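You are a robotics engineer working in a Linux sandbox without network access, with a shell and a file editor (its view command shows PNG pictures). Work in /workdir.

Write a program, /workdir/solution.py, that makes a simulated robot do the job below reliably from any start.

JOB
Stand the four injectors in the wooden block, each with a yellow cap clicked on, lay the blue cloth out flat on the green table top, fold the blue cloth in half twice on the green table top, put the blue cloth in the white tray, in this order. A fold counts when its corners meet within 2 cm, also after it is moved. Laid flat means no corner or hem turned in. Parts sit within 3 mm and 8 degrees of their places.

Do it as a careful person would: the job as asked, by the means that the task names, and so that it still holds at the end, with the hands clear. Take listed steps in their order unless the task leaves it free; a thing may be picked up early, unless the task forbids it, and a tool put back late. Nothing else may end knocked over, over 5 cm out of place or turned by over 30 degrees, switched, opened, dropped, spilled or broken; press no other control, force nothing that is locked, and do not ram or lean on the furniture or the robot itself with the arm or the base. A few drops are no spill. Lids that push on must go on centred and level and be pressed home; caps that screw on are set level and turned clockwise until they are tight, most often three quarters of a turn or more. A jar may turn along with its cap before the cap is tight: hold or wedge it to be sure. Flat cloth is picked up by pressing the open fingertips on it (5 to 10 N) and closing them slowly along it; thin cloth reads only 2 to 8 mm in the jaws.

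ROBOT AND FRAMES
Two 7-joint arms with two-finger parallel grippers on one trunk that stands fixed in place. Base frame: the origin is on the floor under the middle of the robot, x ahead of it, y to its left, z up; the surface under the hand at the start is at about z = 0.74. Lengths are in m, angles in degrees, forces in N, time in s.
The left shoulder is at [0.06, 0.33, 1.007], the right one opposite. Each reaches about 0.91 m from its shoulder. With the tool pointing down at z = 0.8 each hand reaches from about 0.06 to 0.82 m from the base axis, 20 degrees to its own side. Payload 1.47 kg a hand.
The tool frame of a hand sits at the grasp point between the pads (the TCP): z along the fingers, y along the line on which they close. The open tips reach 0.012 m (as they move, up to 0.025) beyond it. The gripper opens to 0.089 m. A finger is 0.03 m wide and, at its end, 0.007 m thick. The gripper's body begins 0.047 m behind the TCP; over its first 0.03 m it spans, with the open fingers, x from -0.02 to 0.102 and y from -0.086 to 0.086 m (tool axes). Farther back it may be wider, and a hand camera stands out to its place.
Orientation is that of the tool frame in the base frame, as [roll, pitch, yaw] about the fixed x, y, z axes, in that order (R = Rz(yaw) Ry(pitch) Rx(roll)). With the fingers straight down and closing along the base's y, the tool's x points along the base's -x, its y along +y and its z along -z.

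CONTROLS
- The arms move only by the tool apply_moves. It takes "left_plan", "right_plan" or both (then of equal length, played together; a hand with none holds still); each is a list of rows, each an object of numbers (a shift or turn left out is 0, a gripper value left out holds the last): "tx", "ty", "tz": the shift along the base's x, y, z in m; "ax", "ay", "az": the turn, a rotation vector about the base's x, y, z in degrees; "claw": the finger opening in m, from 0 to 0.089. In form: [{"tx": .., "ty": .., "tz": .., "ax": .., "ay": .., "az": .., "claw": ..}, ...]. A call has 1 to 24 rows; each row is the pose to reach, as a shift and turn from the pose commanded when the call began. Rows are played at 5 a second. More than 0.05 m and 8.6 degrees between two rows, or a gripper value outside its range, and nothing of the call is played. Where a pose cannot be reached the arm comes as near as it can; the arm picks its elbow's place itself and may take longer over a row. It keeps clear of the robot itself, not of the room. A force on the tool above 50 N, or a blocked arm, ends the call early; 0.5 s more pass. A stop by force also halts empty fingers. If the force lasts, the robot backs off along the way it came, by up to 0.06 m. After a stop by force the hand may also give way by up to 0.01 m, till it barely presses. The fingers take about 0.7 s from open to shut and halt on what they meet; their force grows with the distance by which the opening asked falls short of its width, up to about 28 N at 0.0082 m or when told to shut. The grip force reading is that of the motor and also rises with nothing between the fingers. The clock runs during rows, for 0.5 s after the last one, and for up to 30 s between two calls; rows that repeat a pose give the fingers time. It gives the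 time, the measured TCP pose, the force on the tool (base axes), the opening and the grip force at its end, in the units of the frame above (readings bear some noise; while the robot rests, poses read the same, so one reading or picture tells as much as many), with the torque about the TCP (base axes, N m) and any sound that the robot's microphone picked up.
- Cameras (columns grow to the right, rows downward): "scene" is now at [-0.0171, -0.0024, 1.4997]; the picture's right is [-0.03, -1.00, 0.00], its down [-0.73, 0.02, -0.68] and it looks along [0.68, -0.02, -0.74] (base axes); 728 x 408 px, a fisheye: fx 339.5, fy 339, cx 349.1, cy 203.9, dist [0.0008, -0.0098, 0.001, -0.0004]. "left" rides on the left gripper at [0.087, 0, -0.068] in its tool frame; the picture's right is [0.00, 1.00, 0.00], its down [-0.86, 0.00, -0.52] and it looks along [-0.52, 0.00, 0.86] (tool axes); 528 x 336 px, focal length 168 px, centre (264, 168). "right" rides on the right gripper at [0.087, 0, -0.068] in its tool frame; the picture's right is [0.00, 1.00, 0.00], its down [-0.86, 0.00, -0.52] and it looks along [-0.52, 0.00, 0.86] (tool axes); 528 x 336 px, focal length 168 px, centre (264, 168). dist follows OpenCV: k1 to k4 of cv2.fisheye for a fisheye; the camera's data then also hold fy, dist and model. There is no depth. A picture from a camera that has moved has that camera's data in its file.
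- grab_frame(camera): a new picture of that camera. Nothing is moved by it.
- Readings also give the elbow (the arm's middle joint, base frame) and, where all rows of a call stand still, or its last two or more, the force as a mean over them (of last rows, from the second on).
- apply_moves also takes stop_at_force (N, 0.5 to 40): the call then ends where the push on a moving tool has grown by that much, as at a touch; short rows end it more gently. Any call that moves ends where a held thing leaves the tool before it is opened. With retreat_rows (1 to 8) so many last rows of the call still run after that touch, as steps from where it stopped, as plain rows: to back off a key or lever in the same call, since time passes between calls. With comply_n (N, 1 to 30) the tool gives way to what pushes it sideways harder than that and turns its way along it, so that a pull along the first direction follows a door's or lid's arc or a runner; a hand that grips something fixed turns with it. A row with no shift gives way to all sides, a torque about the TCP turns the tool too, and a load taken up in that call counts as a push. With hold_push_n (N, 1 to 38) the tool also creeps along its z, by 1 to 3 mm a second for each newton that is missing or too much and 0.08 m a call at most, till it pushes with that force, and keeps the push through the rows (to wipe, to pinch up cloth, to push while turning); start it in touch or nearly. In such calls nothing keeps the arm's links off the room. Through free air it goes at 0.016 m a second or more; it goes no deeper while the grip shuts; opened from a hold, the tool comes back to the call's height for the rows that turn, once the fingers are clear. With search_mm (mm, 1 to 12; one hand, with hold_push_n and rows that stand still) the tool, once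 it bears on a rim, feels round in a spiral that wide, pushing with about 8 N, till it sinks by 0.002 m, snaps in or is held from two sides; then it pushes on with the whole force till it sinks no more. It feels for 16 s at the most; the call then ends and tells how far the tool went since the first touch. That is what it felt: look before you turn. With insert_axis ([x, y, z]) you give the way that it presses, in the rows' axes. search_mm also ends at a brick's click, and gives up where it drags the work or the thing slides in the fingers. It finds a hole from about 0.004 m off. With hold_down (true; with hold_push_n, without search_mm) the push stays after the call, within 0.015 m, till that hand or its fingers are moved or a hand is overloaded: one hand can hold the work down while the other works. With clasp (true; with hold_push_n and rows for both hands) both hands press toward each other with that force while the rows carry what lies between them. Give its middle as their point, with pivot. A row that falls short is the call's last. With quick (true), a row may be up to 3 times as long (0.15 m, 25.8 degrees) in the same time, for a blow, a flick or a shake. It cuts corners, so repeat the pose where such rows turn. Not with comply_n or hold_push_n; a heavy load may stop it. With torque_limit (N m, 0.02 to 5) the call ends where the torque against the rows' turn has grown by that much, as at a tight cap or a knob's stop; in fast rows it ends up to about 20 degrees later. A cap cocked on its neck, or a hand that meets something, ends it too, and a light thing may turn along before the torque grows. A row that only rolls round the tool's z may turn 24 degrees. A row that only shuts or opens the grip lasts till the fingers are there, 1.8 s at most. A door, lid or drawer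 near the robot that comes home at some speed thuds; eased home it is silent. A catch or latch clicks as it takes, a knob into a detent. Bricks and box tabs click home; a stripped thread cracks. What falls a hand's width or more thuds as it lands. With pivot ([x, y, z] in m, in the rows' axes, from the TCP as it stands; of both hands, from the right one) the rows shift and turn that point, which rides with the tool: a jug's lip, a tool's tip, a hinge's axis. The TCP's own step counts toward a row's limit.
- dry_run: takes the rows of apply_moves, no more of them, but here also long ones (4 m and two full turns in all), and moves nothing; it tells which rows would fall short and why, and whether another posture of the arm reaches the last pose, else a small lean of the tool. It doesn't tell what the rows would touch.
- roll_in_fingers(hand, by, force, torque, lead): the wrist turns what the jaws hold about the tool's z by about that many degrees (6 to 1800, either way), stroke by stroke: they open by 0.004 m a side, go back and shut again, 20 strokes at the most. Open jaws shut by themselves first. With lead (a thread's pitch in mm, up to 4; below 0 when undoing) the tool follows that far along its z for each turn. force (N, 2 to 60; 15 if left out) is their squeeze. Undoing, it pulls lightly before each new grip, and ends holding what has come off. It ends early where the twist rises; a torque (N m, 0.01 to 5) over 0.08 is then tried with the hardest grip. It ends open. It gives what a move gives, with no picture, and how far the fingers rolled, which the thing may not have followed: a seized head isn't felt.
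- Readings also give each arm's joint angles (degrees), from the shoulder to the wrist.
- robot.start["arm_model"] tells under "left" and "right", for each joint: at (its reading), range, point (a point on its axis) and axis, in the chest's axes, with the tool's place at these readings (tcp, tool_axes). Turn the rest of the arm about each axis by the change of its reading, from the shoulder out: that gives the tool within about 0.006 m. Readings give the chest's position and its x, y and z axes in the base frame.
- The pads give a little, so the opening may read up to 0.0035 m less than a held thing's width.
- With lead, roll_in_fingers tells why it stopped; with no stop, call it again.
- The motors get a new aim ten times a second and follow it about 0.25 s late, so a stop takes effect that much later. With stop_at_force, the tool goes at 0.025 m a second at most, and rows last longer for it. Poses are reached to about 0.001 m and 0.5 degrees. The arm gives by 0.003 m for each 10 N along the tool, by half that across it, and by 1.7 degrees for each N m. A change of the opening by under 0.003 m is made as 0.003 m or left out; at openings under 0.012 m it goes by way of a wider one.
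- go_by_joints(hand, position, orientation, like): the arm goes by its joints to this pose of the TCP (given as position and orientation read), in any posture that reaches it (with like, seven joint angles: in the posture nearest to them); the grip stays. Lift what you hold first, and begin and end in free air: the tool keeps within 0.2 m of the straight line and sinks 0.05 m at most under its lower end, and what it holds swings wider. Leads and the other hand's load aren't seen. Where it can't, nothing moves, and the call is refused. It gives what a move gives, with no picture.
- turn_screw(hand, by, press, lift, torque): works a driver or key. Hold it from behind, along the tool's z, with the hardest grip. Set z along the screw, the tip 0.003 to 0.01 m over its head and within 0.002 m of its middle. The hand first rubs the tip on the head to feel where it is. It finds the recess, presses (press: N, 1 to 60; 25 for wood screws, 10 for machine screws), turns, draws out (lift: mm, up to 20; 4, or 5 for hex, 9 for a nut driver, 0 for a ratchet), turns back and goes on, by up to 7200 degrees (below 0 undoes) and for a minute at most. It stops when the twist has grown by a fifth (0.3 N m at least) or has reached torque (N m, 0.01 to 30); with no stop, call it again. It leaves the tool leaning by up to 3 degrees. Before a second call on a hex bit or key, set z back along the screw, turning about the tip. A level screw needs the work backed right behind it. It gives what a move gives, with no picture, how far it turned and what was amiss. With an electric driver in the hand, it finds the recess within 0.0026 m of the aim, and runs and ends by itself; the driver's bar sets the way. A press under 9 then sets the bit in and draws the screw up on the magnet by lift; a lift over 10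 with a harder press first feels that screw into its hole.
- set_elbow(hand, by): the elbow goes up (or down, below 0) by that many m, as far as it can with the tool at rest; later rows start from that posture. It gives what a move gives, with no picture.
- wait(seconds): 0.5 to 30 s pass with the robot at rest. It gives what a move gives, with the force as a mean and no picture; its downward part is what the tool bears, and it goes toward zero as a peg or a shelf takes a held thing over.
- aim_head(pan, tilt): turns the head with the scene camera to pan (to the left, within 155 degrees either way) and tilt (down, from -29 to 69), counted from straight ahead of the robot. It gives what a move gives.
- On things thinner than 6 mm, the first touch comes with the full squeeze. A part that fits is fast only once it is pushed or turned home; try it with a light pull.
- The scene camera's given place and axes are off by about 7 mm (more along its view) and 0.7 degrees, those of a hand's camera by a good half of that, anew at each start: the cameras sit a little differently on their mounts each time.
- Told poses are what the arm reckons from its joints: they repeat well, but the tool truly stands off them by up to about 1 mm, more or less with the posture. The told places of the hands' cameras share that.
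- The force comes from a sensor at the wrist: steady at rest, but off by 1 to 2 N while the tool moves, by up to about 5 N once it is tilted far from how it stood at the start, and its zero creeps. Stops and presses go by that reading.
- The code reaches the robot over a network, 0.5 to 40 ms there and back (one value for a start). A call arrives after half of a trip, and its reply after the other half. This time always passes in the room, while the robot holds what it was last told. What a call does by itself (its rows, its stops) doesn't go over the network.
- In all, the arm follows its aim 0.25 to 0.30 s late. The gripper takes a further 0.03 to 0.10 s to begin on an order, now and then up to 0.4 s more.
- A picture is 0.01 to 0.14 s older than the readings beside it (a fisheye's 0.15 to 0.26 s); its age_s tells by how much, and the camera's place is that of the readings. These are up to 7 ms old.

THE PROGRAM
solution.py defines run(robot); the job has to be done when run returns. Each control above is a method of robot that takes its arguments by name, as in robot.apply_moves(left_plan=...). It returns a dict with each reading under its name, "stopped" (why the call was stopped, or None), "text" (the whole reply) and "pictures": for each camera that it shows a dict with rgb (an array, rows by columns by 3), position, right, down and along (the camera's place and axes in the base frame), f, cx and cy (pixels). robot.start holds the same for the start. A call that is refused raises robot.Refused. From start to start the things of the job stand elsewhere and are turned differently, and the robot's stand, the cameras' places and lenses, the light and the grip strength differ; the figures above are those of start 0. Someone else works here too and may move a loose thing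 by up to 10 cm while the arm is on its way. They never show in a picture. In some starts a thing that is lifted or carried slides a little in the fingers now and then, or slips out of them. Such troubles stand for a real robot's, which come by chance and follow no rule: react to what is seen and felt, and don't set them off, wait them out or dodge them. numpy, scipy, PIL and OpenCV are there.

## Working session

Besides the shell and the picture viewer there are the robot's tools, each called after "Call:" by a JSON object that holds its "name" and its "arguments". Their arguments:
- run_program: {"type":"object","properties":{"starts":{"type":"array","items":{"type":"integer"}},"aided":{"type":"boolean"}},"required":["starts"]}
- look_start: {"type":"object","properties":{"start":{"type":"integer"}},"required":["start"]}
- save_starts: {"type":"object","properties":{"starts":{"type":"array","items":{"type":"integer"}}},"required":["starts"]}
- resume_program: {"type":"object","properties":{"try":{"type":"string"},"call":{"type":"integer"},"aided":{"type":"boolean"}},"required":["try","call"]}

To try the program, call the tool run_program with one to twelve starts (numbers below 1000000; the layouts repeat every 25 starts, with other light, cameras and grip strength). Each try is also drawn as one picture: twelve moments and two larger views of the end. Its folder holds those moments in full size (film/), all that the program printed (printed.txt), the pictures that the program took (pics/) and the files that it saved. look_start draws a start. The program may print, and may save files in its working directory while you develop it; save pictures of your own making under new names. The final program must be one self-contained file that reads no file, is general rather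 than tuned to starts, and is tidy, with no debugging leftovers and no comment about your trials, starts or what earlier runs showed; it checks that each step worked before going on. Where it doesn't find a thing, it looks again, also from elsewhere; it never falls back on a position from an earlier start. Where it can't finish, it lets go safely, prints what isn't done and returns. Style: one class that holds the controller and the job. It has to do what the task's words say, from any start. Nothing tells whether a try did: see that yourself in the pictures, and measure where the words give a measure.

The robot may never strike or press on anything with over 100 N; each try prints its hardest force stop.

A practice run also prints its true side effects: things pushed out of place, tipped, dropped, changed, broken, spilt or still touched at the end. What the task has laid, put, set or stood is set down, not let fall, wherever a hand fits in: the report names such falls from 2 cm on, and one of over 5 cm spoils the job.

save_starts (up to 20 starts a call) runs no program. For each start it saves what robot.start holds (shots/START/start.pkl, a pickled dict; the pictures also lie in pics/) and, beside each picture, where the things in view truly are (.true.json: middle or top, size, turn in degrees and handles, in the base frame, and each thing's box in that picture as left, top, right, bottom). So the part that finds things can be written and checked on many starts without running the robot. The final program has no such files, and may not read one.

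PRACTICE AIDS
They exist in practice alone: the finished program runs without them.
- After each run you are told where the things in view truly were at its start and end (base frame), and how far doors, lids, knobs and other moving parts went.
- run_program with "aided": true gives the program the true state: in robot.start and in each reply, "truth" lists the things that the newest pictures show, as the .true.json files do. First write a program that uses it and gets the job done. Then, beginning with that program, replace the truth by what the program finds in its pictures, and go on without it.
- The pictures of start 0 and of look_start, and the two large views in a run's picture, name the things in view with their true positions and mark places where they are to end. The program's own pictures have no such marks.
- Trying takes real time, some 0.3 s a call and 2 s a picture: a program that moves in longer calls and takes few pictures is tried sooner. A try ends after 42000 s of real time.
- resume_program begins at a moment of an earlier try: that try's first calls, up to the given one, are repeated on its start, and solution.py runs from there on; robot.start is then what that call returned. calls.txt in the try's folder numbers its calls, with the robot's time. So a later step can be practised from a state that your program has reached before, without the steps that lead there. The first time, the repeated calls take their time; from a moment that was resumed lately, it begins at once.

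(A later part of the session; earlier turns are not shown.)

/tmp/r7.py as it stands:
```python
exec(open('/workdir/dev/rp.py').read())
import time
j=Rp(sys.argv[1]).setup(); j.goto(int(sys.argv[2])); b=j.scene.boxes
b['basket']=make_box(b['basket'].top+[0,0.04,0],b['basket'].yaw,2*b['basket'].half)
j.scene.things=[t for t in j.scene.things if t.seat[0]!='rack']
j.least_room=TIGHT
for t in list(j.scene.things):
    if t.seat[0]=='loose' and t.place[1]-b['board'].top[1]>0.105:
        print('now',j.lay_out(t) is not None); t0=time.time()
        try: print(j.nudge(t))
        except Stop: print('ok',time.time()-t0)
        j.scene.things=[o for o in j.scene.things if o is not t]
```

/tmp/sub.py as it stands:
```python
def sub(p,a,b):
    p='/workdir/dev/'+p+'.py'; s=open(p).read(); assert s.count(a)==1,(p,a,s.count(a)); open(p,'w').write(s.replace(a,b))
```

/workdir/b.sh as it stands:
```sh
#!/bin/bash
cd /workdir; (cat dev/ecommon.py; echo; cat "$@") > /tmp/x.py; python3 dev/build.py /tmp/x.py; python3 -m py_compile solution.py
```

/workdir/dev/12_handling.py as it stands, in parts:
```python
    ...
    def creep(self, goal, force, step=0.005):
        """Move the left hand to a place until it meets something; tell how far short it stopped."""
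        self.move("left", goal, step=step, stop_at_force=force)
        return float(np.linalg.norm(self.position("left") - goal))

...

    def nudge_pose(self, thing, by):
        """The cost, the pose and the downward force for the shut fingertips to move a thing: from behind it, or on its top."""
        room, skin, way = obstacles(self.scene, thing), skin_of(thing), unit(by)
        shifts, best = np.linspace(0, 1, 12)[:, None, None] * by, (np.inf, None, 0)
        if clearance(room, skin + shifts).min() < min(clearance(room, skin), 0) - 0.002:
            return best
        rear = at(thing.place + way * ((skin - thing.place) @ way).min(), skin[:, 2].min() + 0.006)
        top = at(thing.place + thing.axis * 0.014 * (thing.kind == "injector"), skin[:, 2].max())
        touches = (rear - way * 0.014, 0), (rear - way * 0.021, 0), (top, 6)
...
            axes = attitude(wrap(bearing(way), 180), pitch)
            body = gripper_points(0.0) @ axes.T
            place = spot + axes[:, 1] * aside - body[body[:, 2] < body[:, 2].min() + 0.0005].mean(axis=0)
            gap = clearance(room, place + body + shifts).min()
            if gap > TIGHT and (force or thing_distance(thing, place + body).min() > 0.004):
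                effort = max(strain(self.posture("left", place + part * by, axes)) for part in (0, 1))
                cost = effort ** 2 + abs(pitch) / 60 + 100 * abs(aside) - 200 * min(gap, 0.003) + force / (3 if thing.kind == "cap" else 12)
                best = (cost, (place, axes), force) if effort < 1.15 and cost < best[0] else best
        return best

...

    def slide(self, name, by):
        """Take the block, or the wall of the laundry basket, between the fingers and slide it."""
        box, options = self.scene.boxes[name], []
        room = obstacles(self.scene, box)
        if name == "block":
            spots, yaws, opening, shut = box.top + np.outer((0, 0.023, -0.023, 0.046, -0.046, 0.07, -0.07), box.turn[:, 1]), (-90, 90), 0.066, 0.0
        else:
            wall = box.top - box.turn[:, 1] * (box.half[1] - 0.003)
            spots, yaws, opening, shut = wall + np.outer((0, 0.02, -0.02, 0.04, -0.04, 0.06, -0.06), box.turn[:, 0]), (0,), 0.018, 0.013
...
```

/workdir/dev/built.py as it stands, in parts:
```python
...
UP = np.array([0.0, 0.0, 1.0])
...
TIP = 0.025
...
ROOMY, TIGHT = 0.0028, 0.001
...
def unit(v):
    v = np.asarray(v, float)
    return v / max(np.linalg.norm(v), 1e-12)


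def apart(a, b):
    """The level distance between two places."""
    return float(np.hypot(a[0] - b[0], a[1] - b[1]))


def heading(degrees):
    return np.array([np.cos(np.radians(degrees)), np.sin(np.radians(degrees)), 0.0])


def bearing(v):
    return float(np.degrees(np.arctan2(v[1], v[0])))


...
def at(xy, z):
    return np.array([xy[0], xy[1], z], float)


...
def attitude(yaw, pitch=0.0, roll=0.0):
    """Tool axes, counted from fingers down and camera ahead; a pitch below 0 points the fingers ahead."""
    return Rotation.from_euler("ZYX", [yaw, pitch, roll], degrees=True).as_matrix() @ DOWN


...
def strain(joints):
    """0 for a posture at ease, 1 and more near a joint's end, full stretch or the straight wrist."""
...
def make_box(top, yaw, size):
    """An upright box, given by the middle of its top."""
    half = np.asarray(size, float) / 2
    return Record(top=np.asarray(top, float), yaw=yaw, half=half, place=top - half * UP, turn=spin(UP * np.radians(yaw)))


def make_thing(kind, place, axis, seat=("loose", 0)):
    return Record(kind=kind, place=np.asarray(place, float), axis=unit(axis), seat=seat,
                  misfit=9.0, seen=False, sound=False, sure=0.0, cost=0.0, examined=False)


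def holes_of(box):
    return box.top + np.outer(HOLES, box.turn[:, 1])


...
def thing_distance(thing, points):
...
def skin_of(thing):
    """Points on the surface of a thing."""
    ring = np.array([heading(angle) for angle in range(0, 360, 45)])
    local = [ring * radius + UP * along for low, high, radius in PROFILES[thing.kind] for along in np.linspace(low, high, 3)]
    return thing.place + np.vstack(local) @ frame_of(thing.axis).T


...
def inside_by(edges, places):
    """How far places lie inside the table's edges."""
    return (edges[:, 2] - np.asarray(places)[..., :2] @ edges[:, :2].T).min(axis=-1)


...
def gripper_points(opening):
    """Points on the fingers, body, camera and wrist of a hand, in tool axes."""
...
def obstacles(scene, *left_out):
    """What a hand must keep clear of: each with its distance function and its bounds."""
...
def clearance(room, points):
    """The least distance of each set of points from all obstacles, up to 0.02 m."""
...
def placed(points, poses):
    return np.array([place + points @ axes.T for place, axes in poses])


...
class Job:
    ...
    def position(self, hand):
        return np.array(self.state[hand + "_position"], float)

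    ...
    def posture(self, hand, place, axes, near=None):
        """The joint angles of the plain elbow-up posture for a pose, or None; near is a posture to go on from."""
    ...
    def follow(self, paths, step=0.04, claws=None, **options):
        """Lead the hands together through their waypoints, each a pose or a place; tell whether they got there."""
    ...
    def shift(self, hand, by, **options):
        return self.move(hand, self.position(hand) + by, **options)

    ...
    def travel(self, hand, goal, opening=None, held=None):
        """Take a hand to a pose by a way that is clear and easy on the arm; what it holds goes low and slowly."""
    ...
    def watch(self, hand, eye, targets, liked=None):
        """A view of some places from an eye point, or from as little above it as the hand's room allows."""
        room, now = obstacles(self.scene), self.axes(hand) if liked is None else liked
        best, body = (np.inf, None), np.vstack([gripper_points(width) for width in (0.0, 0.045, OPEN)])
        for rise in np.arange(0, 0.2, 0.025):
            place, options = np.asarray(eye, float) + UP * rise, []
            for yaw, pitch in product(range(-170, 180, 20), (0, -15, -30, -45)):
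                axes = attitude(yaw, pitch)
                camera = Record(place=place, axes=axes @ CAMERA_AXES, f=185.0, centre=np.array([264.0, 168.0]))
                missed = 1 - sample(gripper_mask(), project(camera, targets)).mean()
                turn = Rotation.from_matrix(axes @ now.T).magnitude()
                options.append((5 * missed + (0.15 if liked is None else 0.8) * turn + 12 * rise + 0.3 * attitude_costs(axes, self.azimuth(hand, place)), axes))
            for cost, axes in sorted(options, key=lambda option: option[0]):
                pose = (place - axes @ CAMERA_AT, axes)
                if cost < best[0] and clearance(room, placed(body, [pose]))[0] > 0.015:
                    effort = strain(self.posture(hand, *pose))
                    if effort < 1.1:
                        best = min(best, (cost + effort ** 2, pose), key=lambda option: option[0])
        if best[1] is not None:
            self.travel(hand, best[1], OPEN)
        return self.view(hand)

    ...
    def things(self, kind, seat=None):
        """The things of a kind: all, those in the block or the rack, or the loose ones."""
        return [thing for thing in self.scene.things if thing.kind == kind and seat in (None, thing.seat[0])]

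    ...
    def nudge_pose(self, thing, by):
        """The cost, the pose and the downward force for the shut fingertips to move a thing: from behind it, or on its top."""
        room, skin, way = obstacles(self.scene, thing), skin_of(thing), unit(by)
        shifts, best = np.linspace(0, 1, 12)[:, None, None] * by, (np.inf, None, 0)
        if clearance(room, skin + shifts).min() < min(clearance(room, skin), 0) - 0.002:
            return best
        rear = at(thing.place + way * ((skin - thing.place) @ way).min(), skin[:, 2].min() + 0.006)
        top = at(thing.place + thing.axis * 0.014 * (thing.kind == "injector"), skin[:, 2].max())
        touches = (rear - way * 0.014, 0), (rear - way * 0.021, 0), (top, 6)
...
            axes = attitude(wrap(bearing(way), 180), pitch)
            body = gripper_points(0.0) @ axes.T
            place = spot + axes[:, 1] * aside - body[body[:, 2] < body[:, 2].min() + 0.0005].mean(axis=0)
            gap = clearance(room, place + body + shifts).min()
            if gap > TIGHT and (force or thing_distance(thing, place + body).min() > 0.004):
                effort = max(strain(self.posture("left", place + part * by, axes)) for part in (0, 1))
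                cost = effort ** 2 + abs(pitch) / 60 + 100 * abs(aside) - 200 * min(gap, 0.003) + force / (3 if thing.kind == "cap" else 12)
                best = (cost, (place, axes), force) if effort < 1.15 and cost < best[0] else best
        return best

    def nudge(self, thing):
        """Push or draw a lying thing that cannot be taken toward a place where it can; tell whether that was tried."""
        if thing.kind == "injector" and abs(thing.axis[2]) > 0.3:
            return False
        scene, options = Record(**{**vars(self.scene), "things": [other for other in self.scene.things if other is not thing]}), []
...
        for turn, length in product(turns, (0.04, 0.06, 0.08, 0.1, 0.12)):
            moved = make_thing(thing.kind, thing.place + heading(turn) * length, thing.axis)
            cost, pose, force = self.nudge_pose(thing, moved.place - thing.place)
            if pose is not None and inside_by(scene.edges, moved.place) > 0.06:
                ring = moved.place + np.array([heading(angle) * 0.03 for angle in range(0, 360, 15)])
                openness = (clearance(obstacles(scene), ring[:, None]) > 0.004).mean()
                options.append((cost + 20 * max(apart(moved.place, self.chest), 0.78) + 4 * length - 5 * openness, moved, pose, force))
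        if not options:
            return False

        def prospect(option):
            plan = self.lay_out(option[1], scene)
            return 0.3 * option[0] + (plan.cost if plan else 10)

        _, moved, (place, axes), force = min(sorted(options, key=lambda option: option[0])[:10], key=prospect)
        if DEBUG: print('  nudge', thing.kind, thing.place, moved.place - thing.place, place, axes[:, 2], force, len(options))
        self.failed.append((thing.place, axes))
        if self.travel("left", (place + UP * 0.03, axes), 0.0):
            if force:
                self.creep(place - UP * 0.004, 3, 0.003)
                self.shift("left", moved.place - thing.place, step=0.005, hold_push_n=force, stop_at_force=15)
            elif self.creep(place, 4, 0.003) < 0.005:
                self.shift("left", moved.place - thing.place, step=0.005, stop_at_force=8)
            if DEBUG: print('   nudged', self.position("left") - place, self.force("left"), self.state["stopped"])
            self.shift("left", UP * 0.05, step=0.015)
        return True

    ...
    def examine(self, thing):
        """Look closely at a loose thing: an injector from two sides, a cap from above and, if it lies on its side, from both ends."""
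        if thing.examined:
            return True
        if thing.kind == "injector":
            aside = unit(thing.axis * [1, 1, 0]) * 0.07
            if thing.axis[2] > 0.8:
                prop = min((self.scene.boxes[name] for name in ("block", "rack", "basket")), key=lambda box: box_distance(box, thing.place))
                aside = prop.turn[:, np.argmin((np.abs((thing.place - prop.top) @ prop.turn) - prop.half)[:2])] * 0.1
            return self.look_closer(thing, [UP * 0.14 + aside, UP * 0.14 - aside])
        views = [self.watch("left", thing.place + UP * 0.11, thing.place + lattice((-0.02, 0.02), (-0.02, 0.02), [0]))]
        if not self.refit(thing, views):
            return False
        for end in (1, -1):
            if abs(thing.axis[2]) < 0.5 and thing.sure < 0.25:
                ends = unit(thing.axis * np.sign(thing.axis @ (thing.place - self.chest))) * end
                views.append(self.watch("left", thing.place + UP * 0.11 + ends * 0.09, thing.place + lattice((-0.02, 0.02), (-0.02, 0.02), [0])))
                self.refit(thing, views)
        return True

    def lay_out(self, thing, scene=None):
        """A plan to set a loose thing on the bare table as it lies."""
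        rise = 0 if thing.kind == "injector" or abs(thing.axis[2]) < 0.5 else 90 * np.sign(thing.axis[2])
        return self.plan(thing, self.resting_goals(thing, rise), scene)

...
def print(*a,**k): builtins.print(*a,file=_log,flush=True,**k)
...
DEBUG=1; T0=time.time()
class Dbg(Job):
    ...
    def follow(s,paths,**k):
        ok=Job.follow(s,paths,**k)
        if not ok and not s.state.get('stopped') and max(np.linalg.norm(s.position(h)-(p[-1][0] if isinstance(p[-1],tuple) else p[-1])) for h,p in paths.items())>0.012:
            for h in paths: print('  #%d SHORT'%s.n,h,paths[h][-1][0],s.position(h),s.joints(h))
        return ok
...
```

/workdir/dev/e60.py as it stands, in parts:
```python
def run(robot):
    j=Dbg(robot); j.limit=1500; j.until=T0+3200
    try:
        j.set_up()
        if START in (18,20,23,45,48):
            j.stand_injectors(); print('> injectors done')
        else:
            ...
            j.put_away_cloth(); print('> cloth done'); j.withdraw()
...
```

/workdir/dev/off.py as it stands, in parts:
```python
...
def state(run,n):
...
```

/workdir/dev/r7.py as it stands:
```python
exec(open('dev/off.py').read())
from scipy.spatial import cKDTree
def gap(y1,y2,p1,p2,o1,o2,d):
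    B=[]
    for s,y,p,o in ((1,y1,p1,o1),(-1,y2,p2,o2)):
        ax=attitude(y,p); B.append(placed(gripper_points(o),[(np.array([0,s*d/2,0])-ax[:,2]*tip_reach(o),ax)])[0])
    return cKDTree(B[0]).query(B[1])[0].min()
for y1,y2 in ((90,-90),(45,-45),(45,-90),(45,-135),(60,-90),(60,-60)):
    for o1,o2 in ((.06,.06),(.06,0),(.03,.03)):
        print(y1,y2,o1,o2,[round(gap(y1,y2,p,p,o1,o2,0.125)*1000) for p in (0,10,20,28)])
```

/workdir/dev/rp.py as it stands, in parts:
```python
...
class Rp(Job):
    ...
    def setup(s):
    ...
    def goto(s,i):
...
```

```bash
cd /workdir && python3 - <<'E'
exec(open('/tmp/sub.py').read())
sub('12_handling','''        top = at(thing.place + thing.axis * 0.014 * (thing.kind == "injector"), skin[:, 2].max())
        touches = (rear - way * 0.014, 0), (rear - way * 0.021, 0), (top, 6)
        for (spot, force), pitch, aside in product(touches, (0, -12, -24, -36), (0, 0.002, -0.002, 0.0045, -0.0045, 0.007, -0.007)):
''','''        spots = [rear - way * 0.014, rear - way * 0.021] if thing.kind == "cap" else [at(thing.place + thing.axis * 0.014, skin[:, 2].max())]
        for spot, pitch, aside in product(spots, (0, -12, -24, -36), (0, 0.002, -0.002, 0.0045, -0.0045, 0.007, -0.007)):
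''')
sub('12_handling','''            if gap > TIGHT and (force or thing_distance(thing, place + body).min() > 0.004):
''','''            if gap > 0 and (thing.kind == "injector" or thing_distance(thing, place + body).min() > 0.004):
''')
sub('12_handling',''' + force / (3 if thing.kind == "cap" else 12)
                best = (cost, (place, axes), force) if effort''','''
                best = (cost, (place, axes)) if effort''')
sub('12_handling','(np.inf, None, 0)','(np.inf, None)')
sub('12_handling','200 * min(gap, 0.003)','200 * min(gap, 0.002)')
sub('12_handling','"""The cost, the pose and the downward force for the shut fingertips to move a thing: from behind it, or on its top."""','"""The cost and the pose for the shut fingertips to move a thing along: behind a cap, on top of an injector."""')
sub('12_handling','cost, pose, force = self.nudge_pose','cost, pose = self.nudge_pose')
sub('12_handling','moved, pose, force))','moved, pose))')
sub('12_handling','_, moved, (place, axes), force = min','_, moved, (place, axes) = min')
sub('12_handling','axes[:, 2], force, len(options))','axes[:, 2], len(options))')
sub('12_handling','''            if force:
''','''            if thing.kind == "injector":
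''')
sub('12_handling','hold_push_n=force, stop_at_force=15','hold_push_n=6, stop_at_force=15')
E
cat > /tmp/r9.py <<'E'
exec(open('/workdir/dev/rp.py').read())
j=Rp('159_start20').setup(); j.goto(16); t=j.things('cap')[0]; b=j.scene.boxes; j.least_room=TIGHT
b['basket']=make_box(b['basket'].top+[0,float(sys.argv[1]),0],b['basket'].yaw,2*b['basket'].half)
j.scene.things=j.things('cap')+[make_thing('injector',h+UP*0.005,UP,('block',i)) for i,h in enumerate(holes_of(b['block']))]
for p in ((0.8602,0.4435),(0.8602,0.4455),(0.7402,0.4435),(0.7402,0.4455)):
    t.place=at(p,t.place[2])
    try: print(j.nudge(t))
    except Stop: pass
E
(python3 /tmp/r9.py 0.04 > /tmp/a.txt 2>&1 & python3 /tmp/r9.py 0 > /tmp/b.txt 2>&1; wait); cat /tmp/a.txt /tmp/b.txt | grep -vE '^     |future None' | sed "s/('loose', 0) room//" | cut -c1-200
```

```text
#22 6 views blk [0.572  0.3243 0.802 ] bsk [0.571 0.599 0.785] [('i', 'rack', 2)]
False
False
  plan cap [0.6207 0.454  0.7485]  0.001 future c0.4 along 0.000 E0 [-10.   0.   0.]
  plan cap [0.6406 0.4522 0.7485]  0.001 future c0.3 along 0.000 E0 [-10.   0.   0.]
  plan cap [0.6605 0.4505 0.7485]  0.001 future c0.9 along 0.000 E1 [-100.    0.    4.]
  plan cap [0.6802 0.4435 0.7485]  0.001 future c1.0 along 0.000 E1 [-100.    0.    4.]
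  plan cap [0.6804 0.4487 0.7485]  0.001 future c0.9 along 0.000 E1 [-100.    0.    4.]
  plan cap [0.7002 0.4435 0.7485]  0.001 future c1.7 along 0.000 E0 [-10.   0. -15.]
  plan cap [0.7004 0.447  0.7485]  0.001 future c1.8 along 0.000 E0 [-10.   0. -15.]
  nudge cap [0.7402 0.4435 0.7485] [-0.1195  0.0105  0.    ] [0.7778 0.4332 0.7728] [ 0.2071 -0.0181 -0.9781] 11
  plan cap [0.6802 0.4455 0.7485]  0.001 future c1.0 along 0.000 E1 [-100.    0.    4.]
  plan cap [0.7002 0.4455 0.7485]  0.001 future c1.7 along 0.000 E0 [-10.   0. -15.]
  nudge cap [0.7402 0.4455 0.7485] [-0.06  0.    0.  ] [0.7792 0.4385 0.7728] [ 0.2079  0.     -0.9781] 4
#22 6 views blk [0.572  0.3243 0.802 ] bsk [0.571 0.599 0.785] [('i', 'rack', 2)]
False
False
  nudge cap [0.7402 0.4435 0.7485] [-0.06  0.    0.  ] [0.7792 0.4365 0.7728] [ 0.2079  0.     -0.9781] 8
  nudge cap [0.7402 0.4455 0.7485] [-0.06  0.    0.  ] [0.7792 0.4385 0.7728] [ 0.2079  0.     -0.9781] 4
```

```bash
cd /workdir && cat > /tmp/r8.py <<'E'
exec(open('/workdir/dev/rp.py').read())
j=Rp('159_start20').setup()
for pitch in (-18,-24,-28,-32,-36):
    axes=attitude(0,pitch); body=gripper_points(0.0)@axes.T; place=at((0.8602+0.022,0.4365),0.746)-body[body[:,2]<body[:,2].min()+0.0005].mean(0)
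    P=[j.posture('left',place-[d,0,0],axes) for d in (0,0.04,0.08,0.12)]
    print(pitch,[(round(strain(p),2),p is not None and p[3:].round().astype(int).tolist()) for p in P])
E
python3 /tmp/r8.py
```

```text
-18 [(inf, False), (1.35, [28, 3, 55, -10]), (0.37, [63, 4, 39, -11]), (0.62, [80, 5, 31, -13])]
-24 [(inf, False), (0.6, [54, 6, 36, -12]), (0.78, [74, 8, 27, -15]), (0.99, [88, 10, 20, -18])]
-28 [(inf, False), (0.76, [62, 8, 27, -15]), (1.02, [79, 12, 19, -18]), (1.22, [92, 17, 14, -23])]
-32 [(0.88, [44, 8, 30, -14]), (1.02, [68, 13, 19, -19]), (1.25, [83, 19, 13, -25]), (1.41, [95, 29, 8, -35])]
-36 [(0.96, [53, 12, 21, -18]), (1.26, [73, 20, 12, -26]), (1.44, [86, 33, 7, -38]), (1.55, [95, 51, 4, -55])]
```

```bash
cd /workdir && python3 - <<'E'
p='/workdir/dev/12_handling.py'; s=open(p).read()
a=s.index('    def nudge_pose'); b=s.index('    def slide(self')
s=s[:a]+'''    def nudge_path(self, thing, by):
        """The cost and the poses for the shut fingertips to move a thing along: behind a cap, on top of an injector."""
        room, skin, way = obstacles(self.scene, thing), skin_of(thing), unit(by)
        shifts, path = np.linspace(0, 1, 9)[:, None] * by, []
        if clearance(room, skin + shifts[:, None]).min() < min(clearance(room, skin), 0) - 0.002:
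            return np.inf, None
        if thing.kind == "cap":
            start, edge = at(thing.place - way * 0.025, skin[:, 2].min() + 0.006), [np.copysign(0.015, way[0]), 0, TIP]
        else:
            start, edge = at(thing.place + thing.axis * 0.014, skin[:, 2].max()), [0, 0, TIP]
        attitudes = [attitude(bearing(way * np.copysign(1, way[0])), pitch) for pitch in range(0, -45, -4)]
        for spot in start + shifts:
            axes = next((axes for axes in attitudes if strain(self.posture("left", spot - axes @ edge, axes)) < 1), None)
            if axes is None:
                return np.inf, None
            path.append((spot - axes @ edge, axes))
        asides = np.outer((0, 0.002, -0.002, 0.0045, -0.0045, 0.007, -0.007), np.cross(UP, way))
        gaps = clearance(room, placed(gripper_points(0.0), path) + asides[:, None, None]).min(axis=1)
        costs = np.where(gaps > -0.001, 100 * np.linalg.norm(asides, axis=1) - 300 * np.minimum(gaps, 0.002), np.inf)
        return costs.min(), [(place + asides[np.argmin(costs)], axes) for place, axes in path]

    def nudge(self, thing):
        """Push or draw a lying thing that cannot be taken toward a place where it can; tell whether that was tried."""
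        if thing.kind == "injector" and abs(thing.axis[2]) > 0.3:
            return False
        scene, options = Record(**{**vars(self.scene), "things": [other for other in self.scene.things if other is not thing]}), []
        turns = range(0, 360, 5) if thing.kind == "cap" else bearing(thing.axis) + np.array([0, 4, -4, 180, 184, 176])
        for turn, length in product(turns, (0.04, 0.06, 0.08, 0.1, 0.12)):
            moved = make_thing(thing.kind, thing.place + heading(turn) * length, thing.axis)
            cost, path = self.nudge_path(thing, moved.place - thing.place)
            if np.isfinite(cost) and inside_by(scene.edges, moved.place) > 0.06:
                ring = moved.place + np.array([heading(angle) * 0.03 for angle in range(0, 360, 15)])
                openness = (clearance(obstacles(scene), ring[:, None]) > 0.004).mean()
                options.append((cost + 20 * max(apart(moved.place, self.chest), 0.78) + 4 * length - 5 * openness, moved, path))
        if not options:
            return False

        def prospect(option):
            plan = self.lay_out(option[1], scene)
            return 0.3 * option[0] + (plan.cost if plan else 10)

        (place, axes), *path = min(sorted(options, key=lambda option: option[0])[:10], key=prospect)[2]
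        if DEBUG: print('  nudge', thing.kind, thing.place, place, path[-1][0] - place, axes[:, 2], path[-1][1][:, 2], len(options))
        self.failed.append((thing.place, axes))
        if self.travel("left", (place + UP * 0.03, axes), 0.0):
            if thing.kind == "injector":
                self.creep(place - UP * 0.004, 3, 0.003)
                self.follow({"left": [(spot + self.position("left") - place, axes) for spot, axes in path]}, step=0.006, hold_push_n=6, stop_at_force=15)
            elif self.creep(place, 4, 0.003) < 0.005:
                self.follow({"left": path}, step=0.006, stop_at_force=8)
            if DEBUG: print('   nudged', self.position("left") - place, self.force("left"), self.state["stopped"])
            self.shift("left", UP * 0.05, step=0.015)
        return True

'''+s[b:]
open(p,'w').write(s)
E
(python3 /tmp/r9.py 0.04 > /tmp/a.txt 2>&1 & python3 /tmp/r7.py 159_start23 94 > /tmp/b.txt 2>&1; wait); cat /tmp/a.txt /tmp/b.txt | grep -vE '^     |future' | sed "s/('loose', 0) room//" | cut -c1-200
```

```text
#22 6 views blk [0.572  0.3243 0.802 ] bsk [0.571 0.599 0.785] [('i', 'rack', 2)]
  nudge cap [0.8602 0.4435 0.7485] [0.8847 0.4365 0.7751] [-0.1063  0.     -0.0032] [ 0.5299  0.     -0.848 ] [ 0.0698  0.     -0.9976] 9
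  nudge cap [0.8602 0.4455 0.7485] [0.8847 0.4385 0.7751] [-0.1063  0.     -0.0032] [ 0.5299  0.     -0.848 ] [ 0.0698  0.     -0.9976] 5
  nudge cap [0.7402 0.4435 0.7485] [0.7777 0.4332 0.772 ] [-0.1178  0.0103 -0.001 ] [ 0.0695 -0.0061 -0.9976] [ 0.  0. -1.] 18
  nudge cap [0.7402 0.4455 0.7485] [0.7784 0.4385 0.772 ] [-0.0782  0.     -0.001 ] [ 0.0698  0.     -0.9976] [ 0.  0. -1.] 9
   (pic 93 off 0.230)
#100 6 views blk [0.5144 0.3752 0.802 ] bsk [0.5694 0.6492 0.785 ] [('i', 'block', 0), ('i', 'block', 1), ('i', 'block', 2)]
  plan injector [0.6759 0.4875 0.7524]  0.001  None
now False
  nudge injector [0.6759 0.4875 0.7524] [0.6899 0.4884 0.7894] [-0.08  0.    0.  ] [ 0.  0. -1.] [ 0.  0. -1.] 10
ok 4.139002084732056
```

```bash
cd /workdir && ./b.sh dev/e60.py && grep -n "START" dev/dbg.py | head -3
```

```text
5:START=int(os.getcwd().split('start')[-1]) if 'start' in os.getcwd() else 0
```

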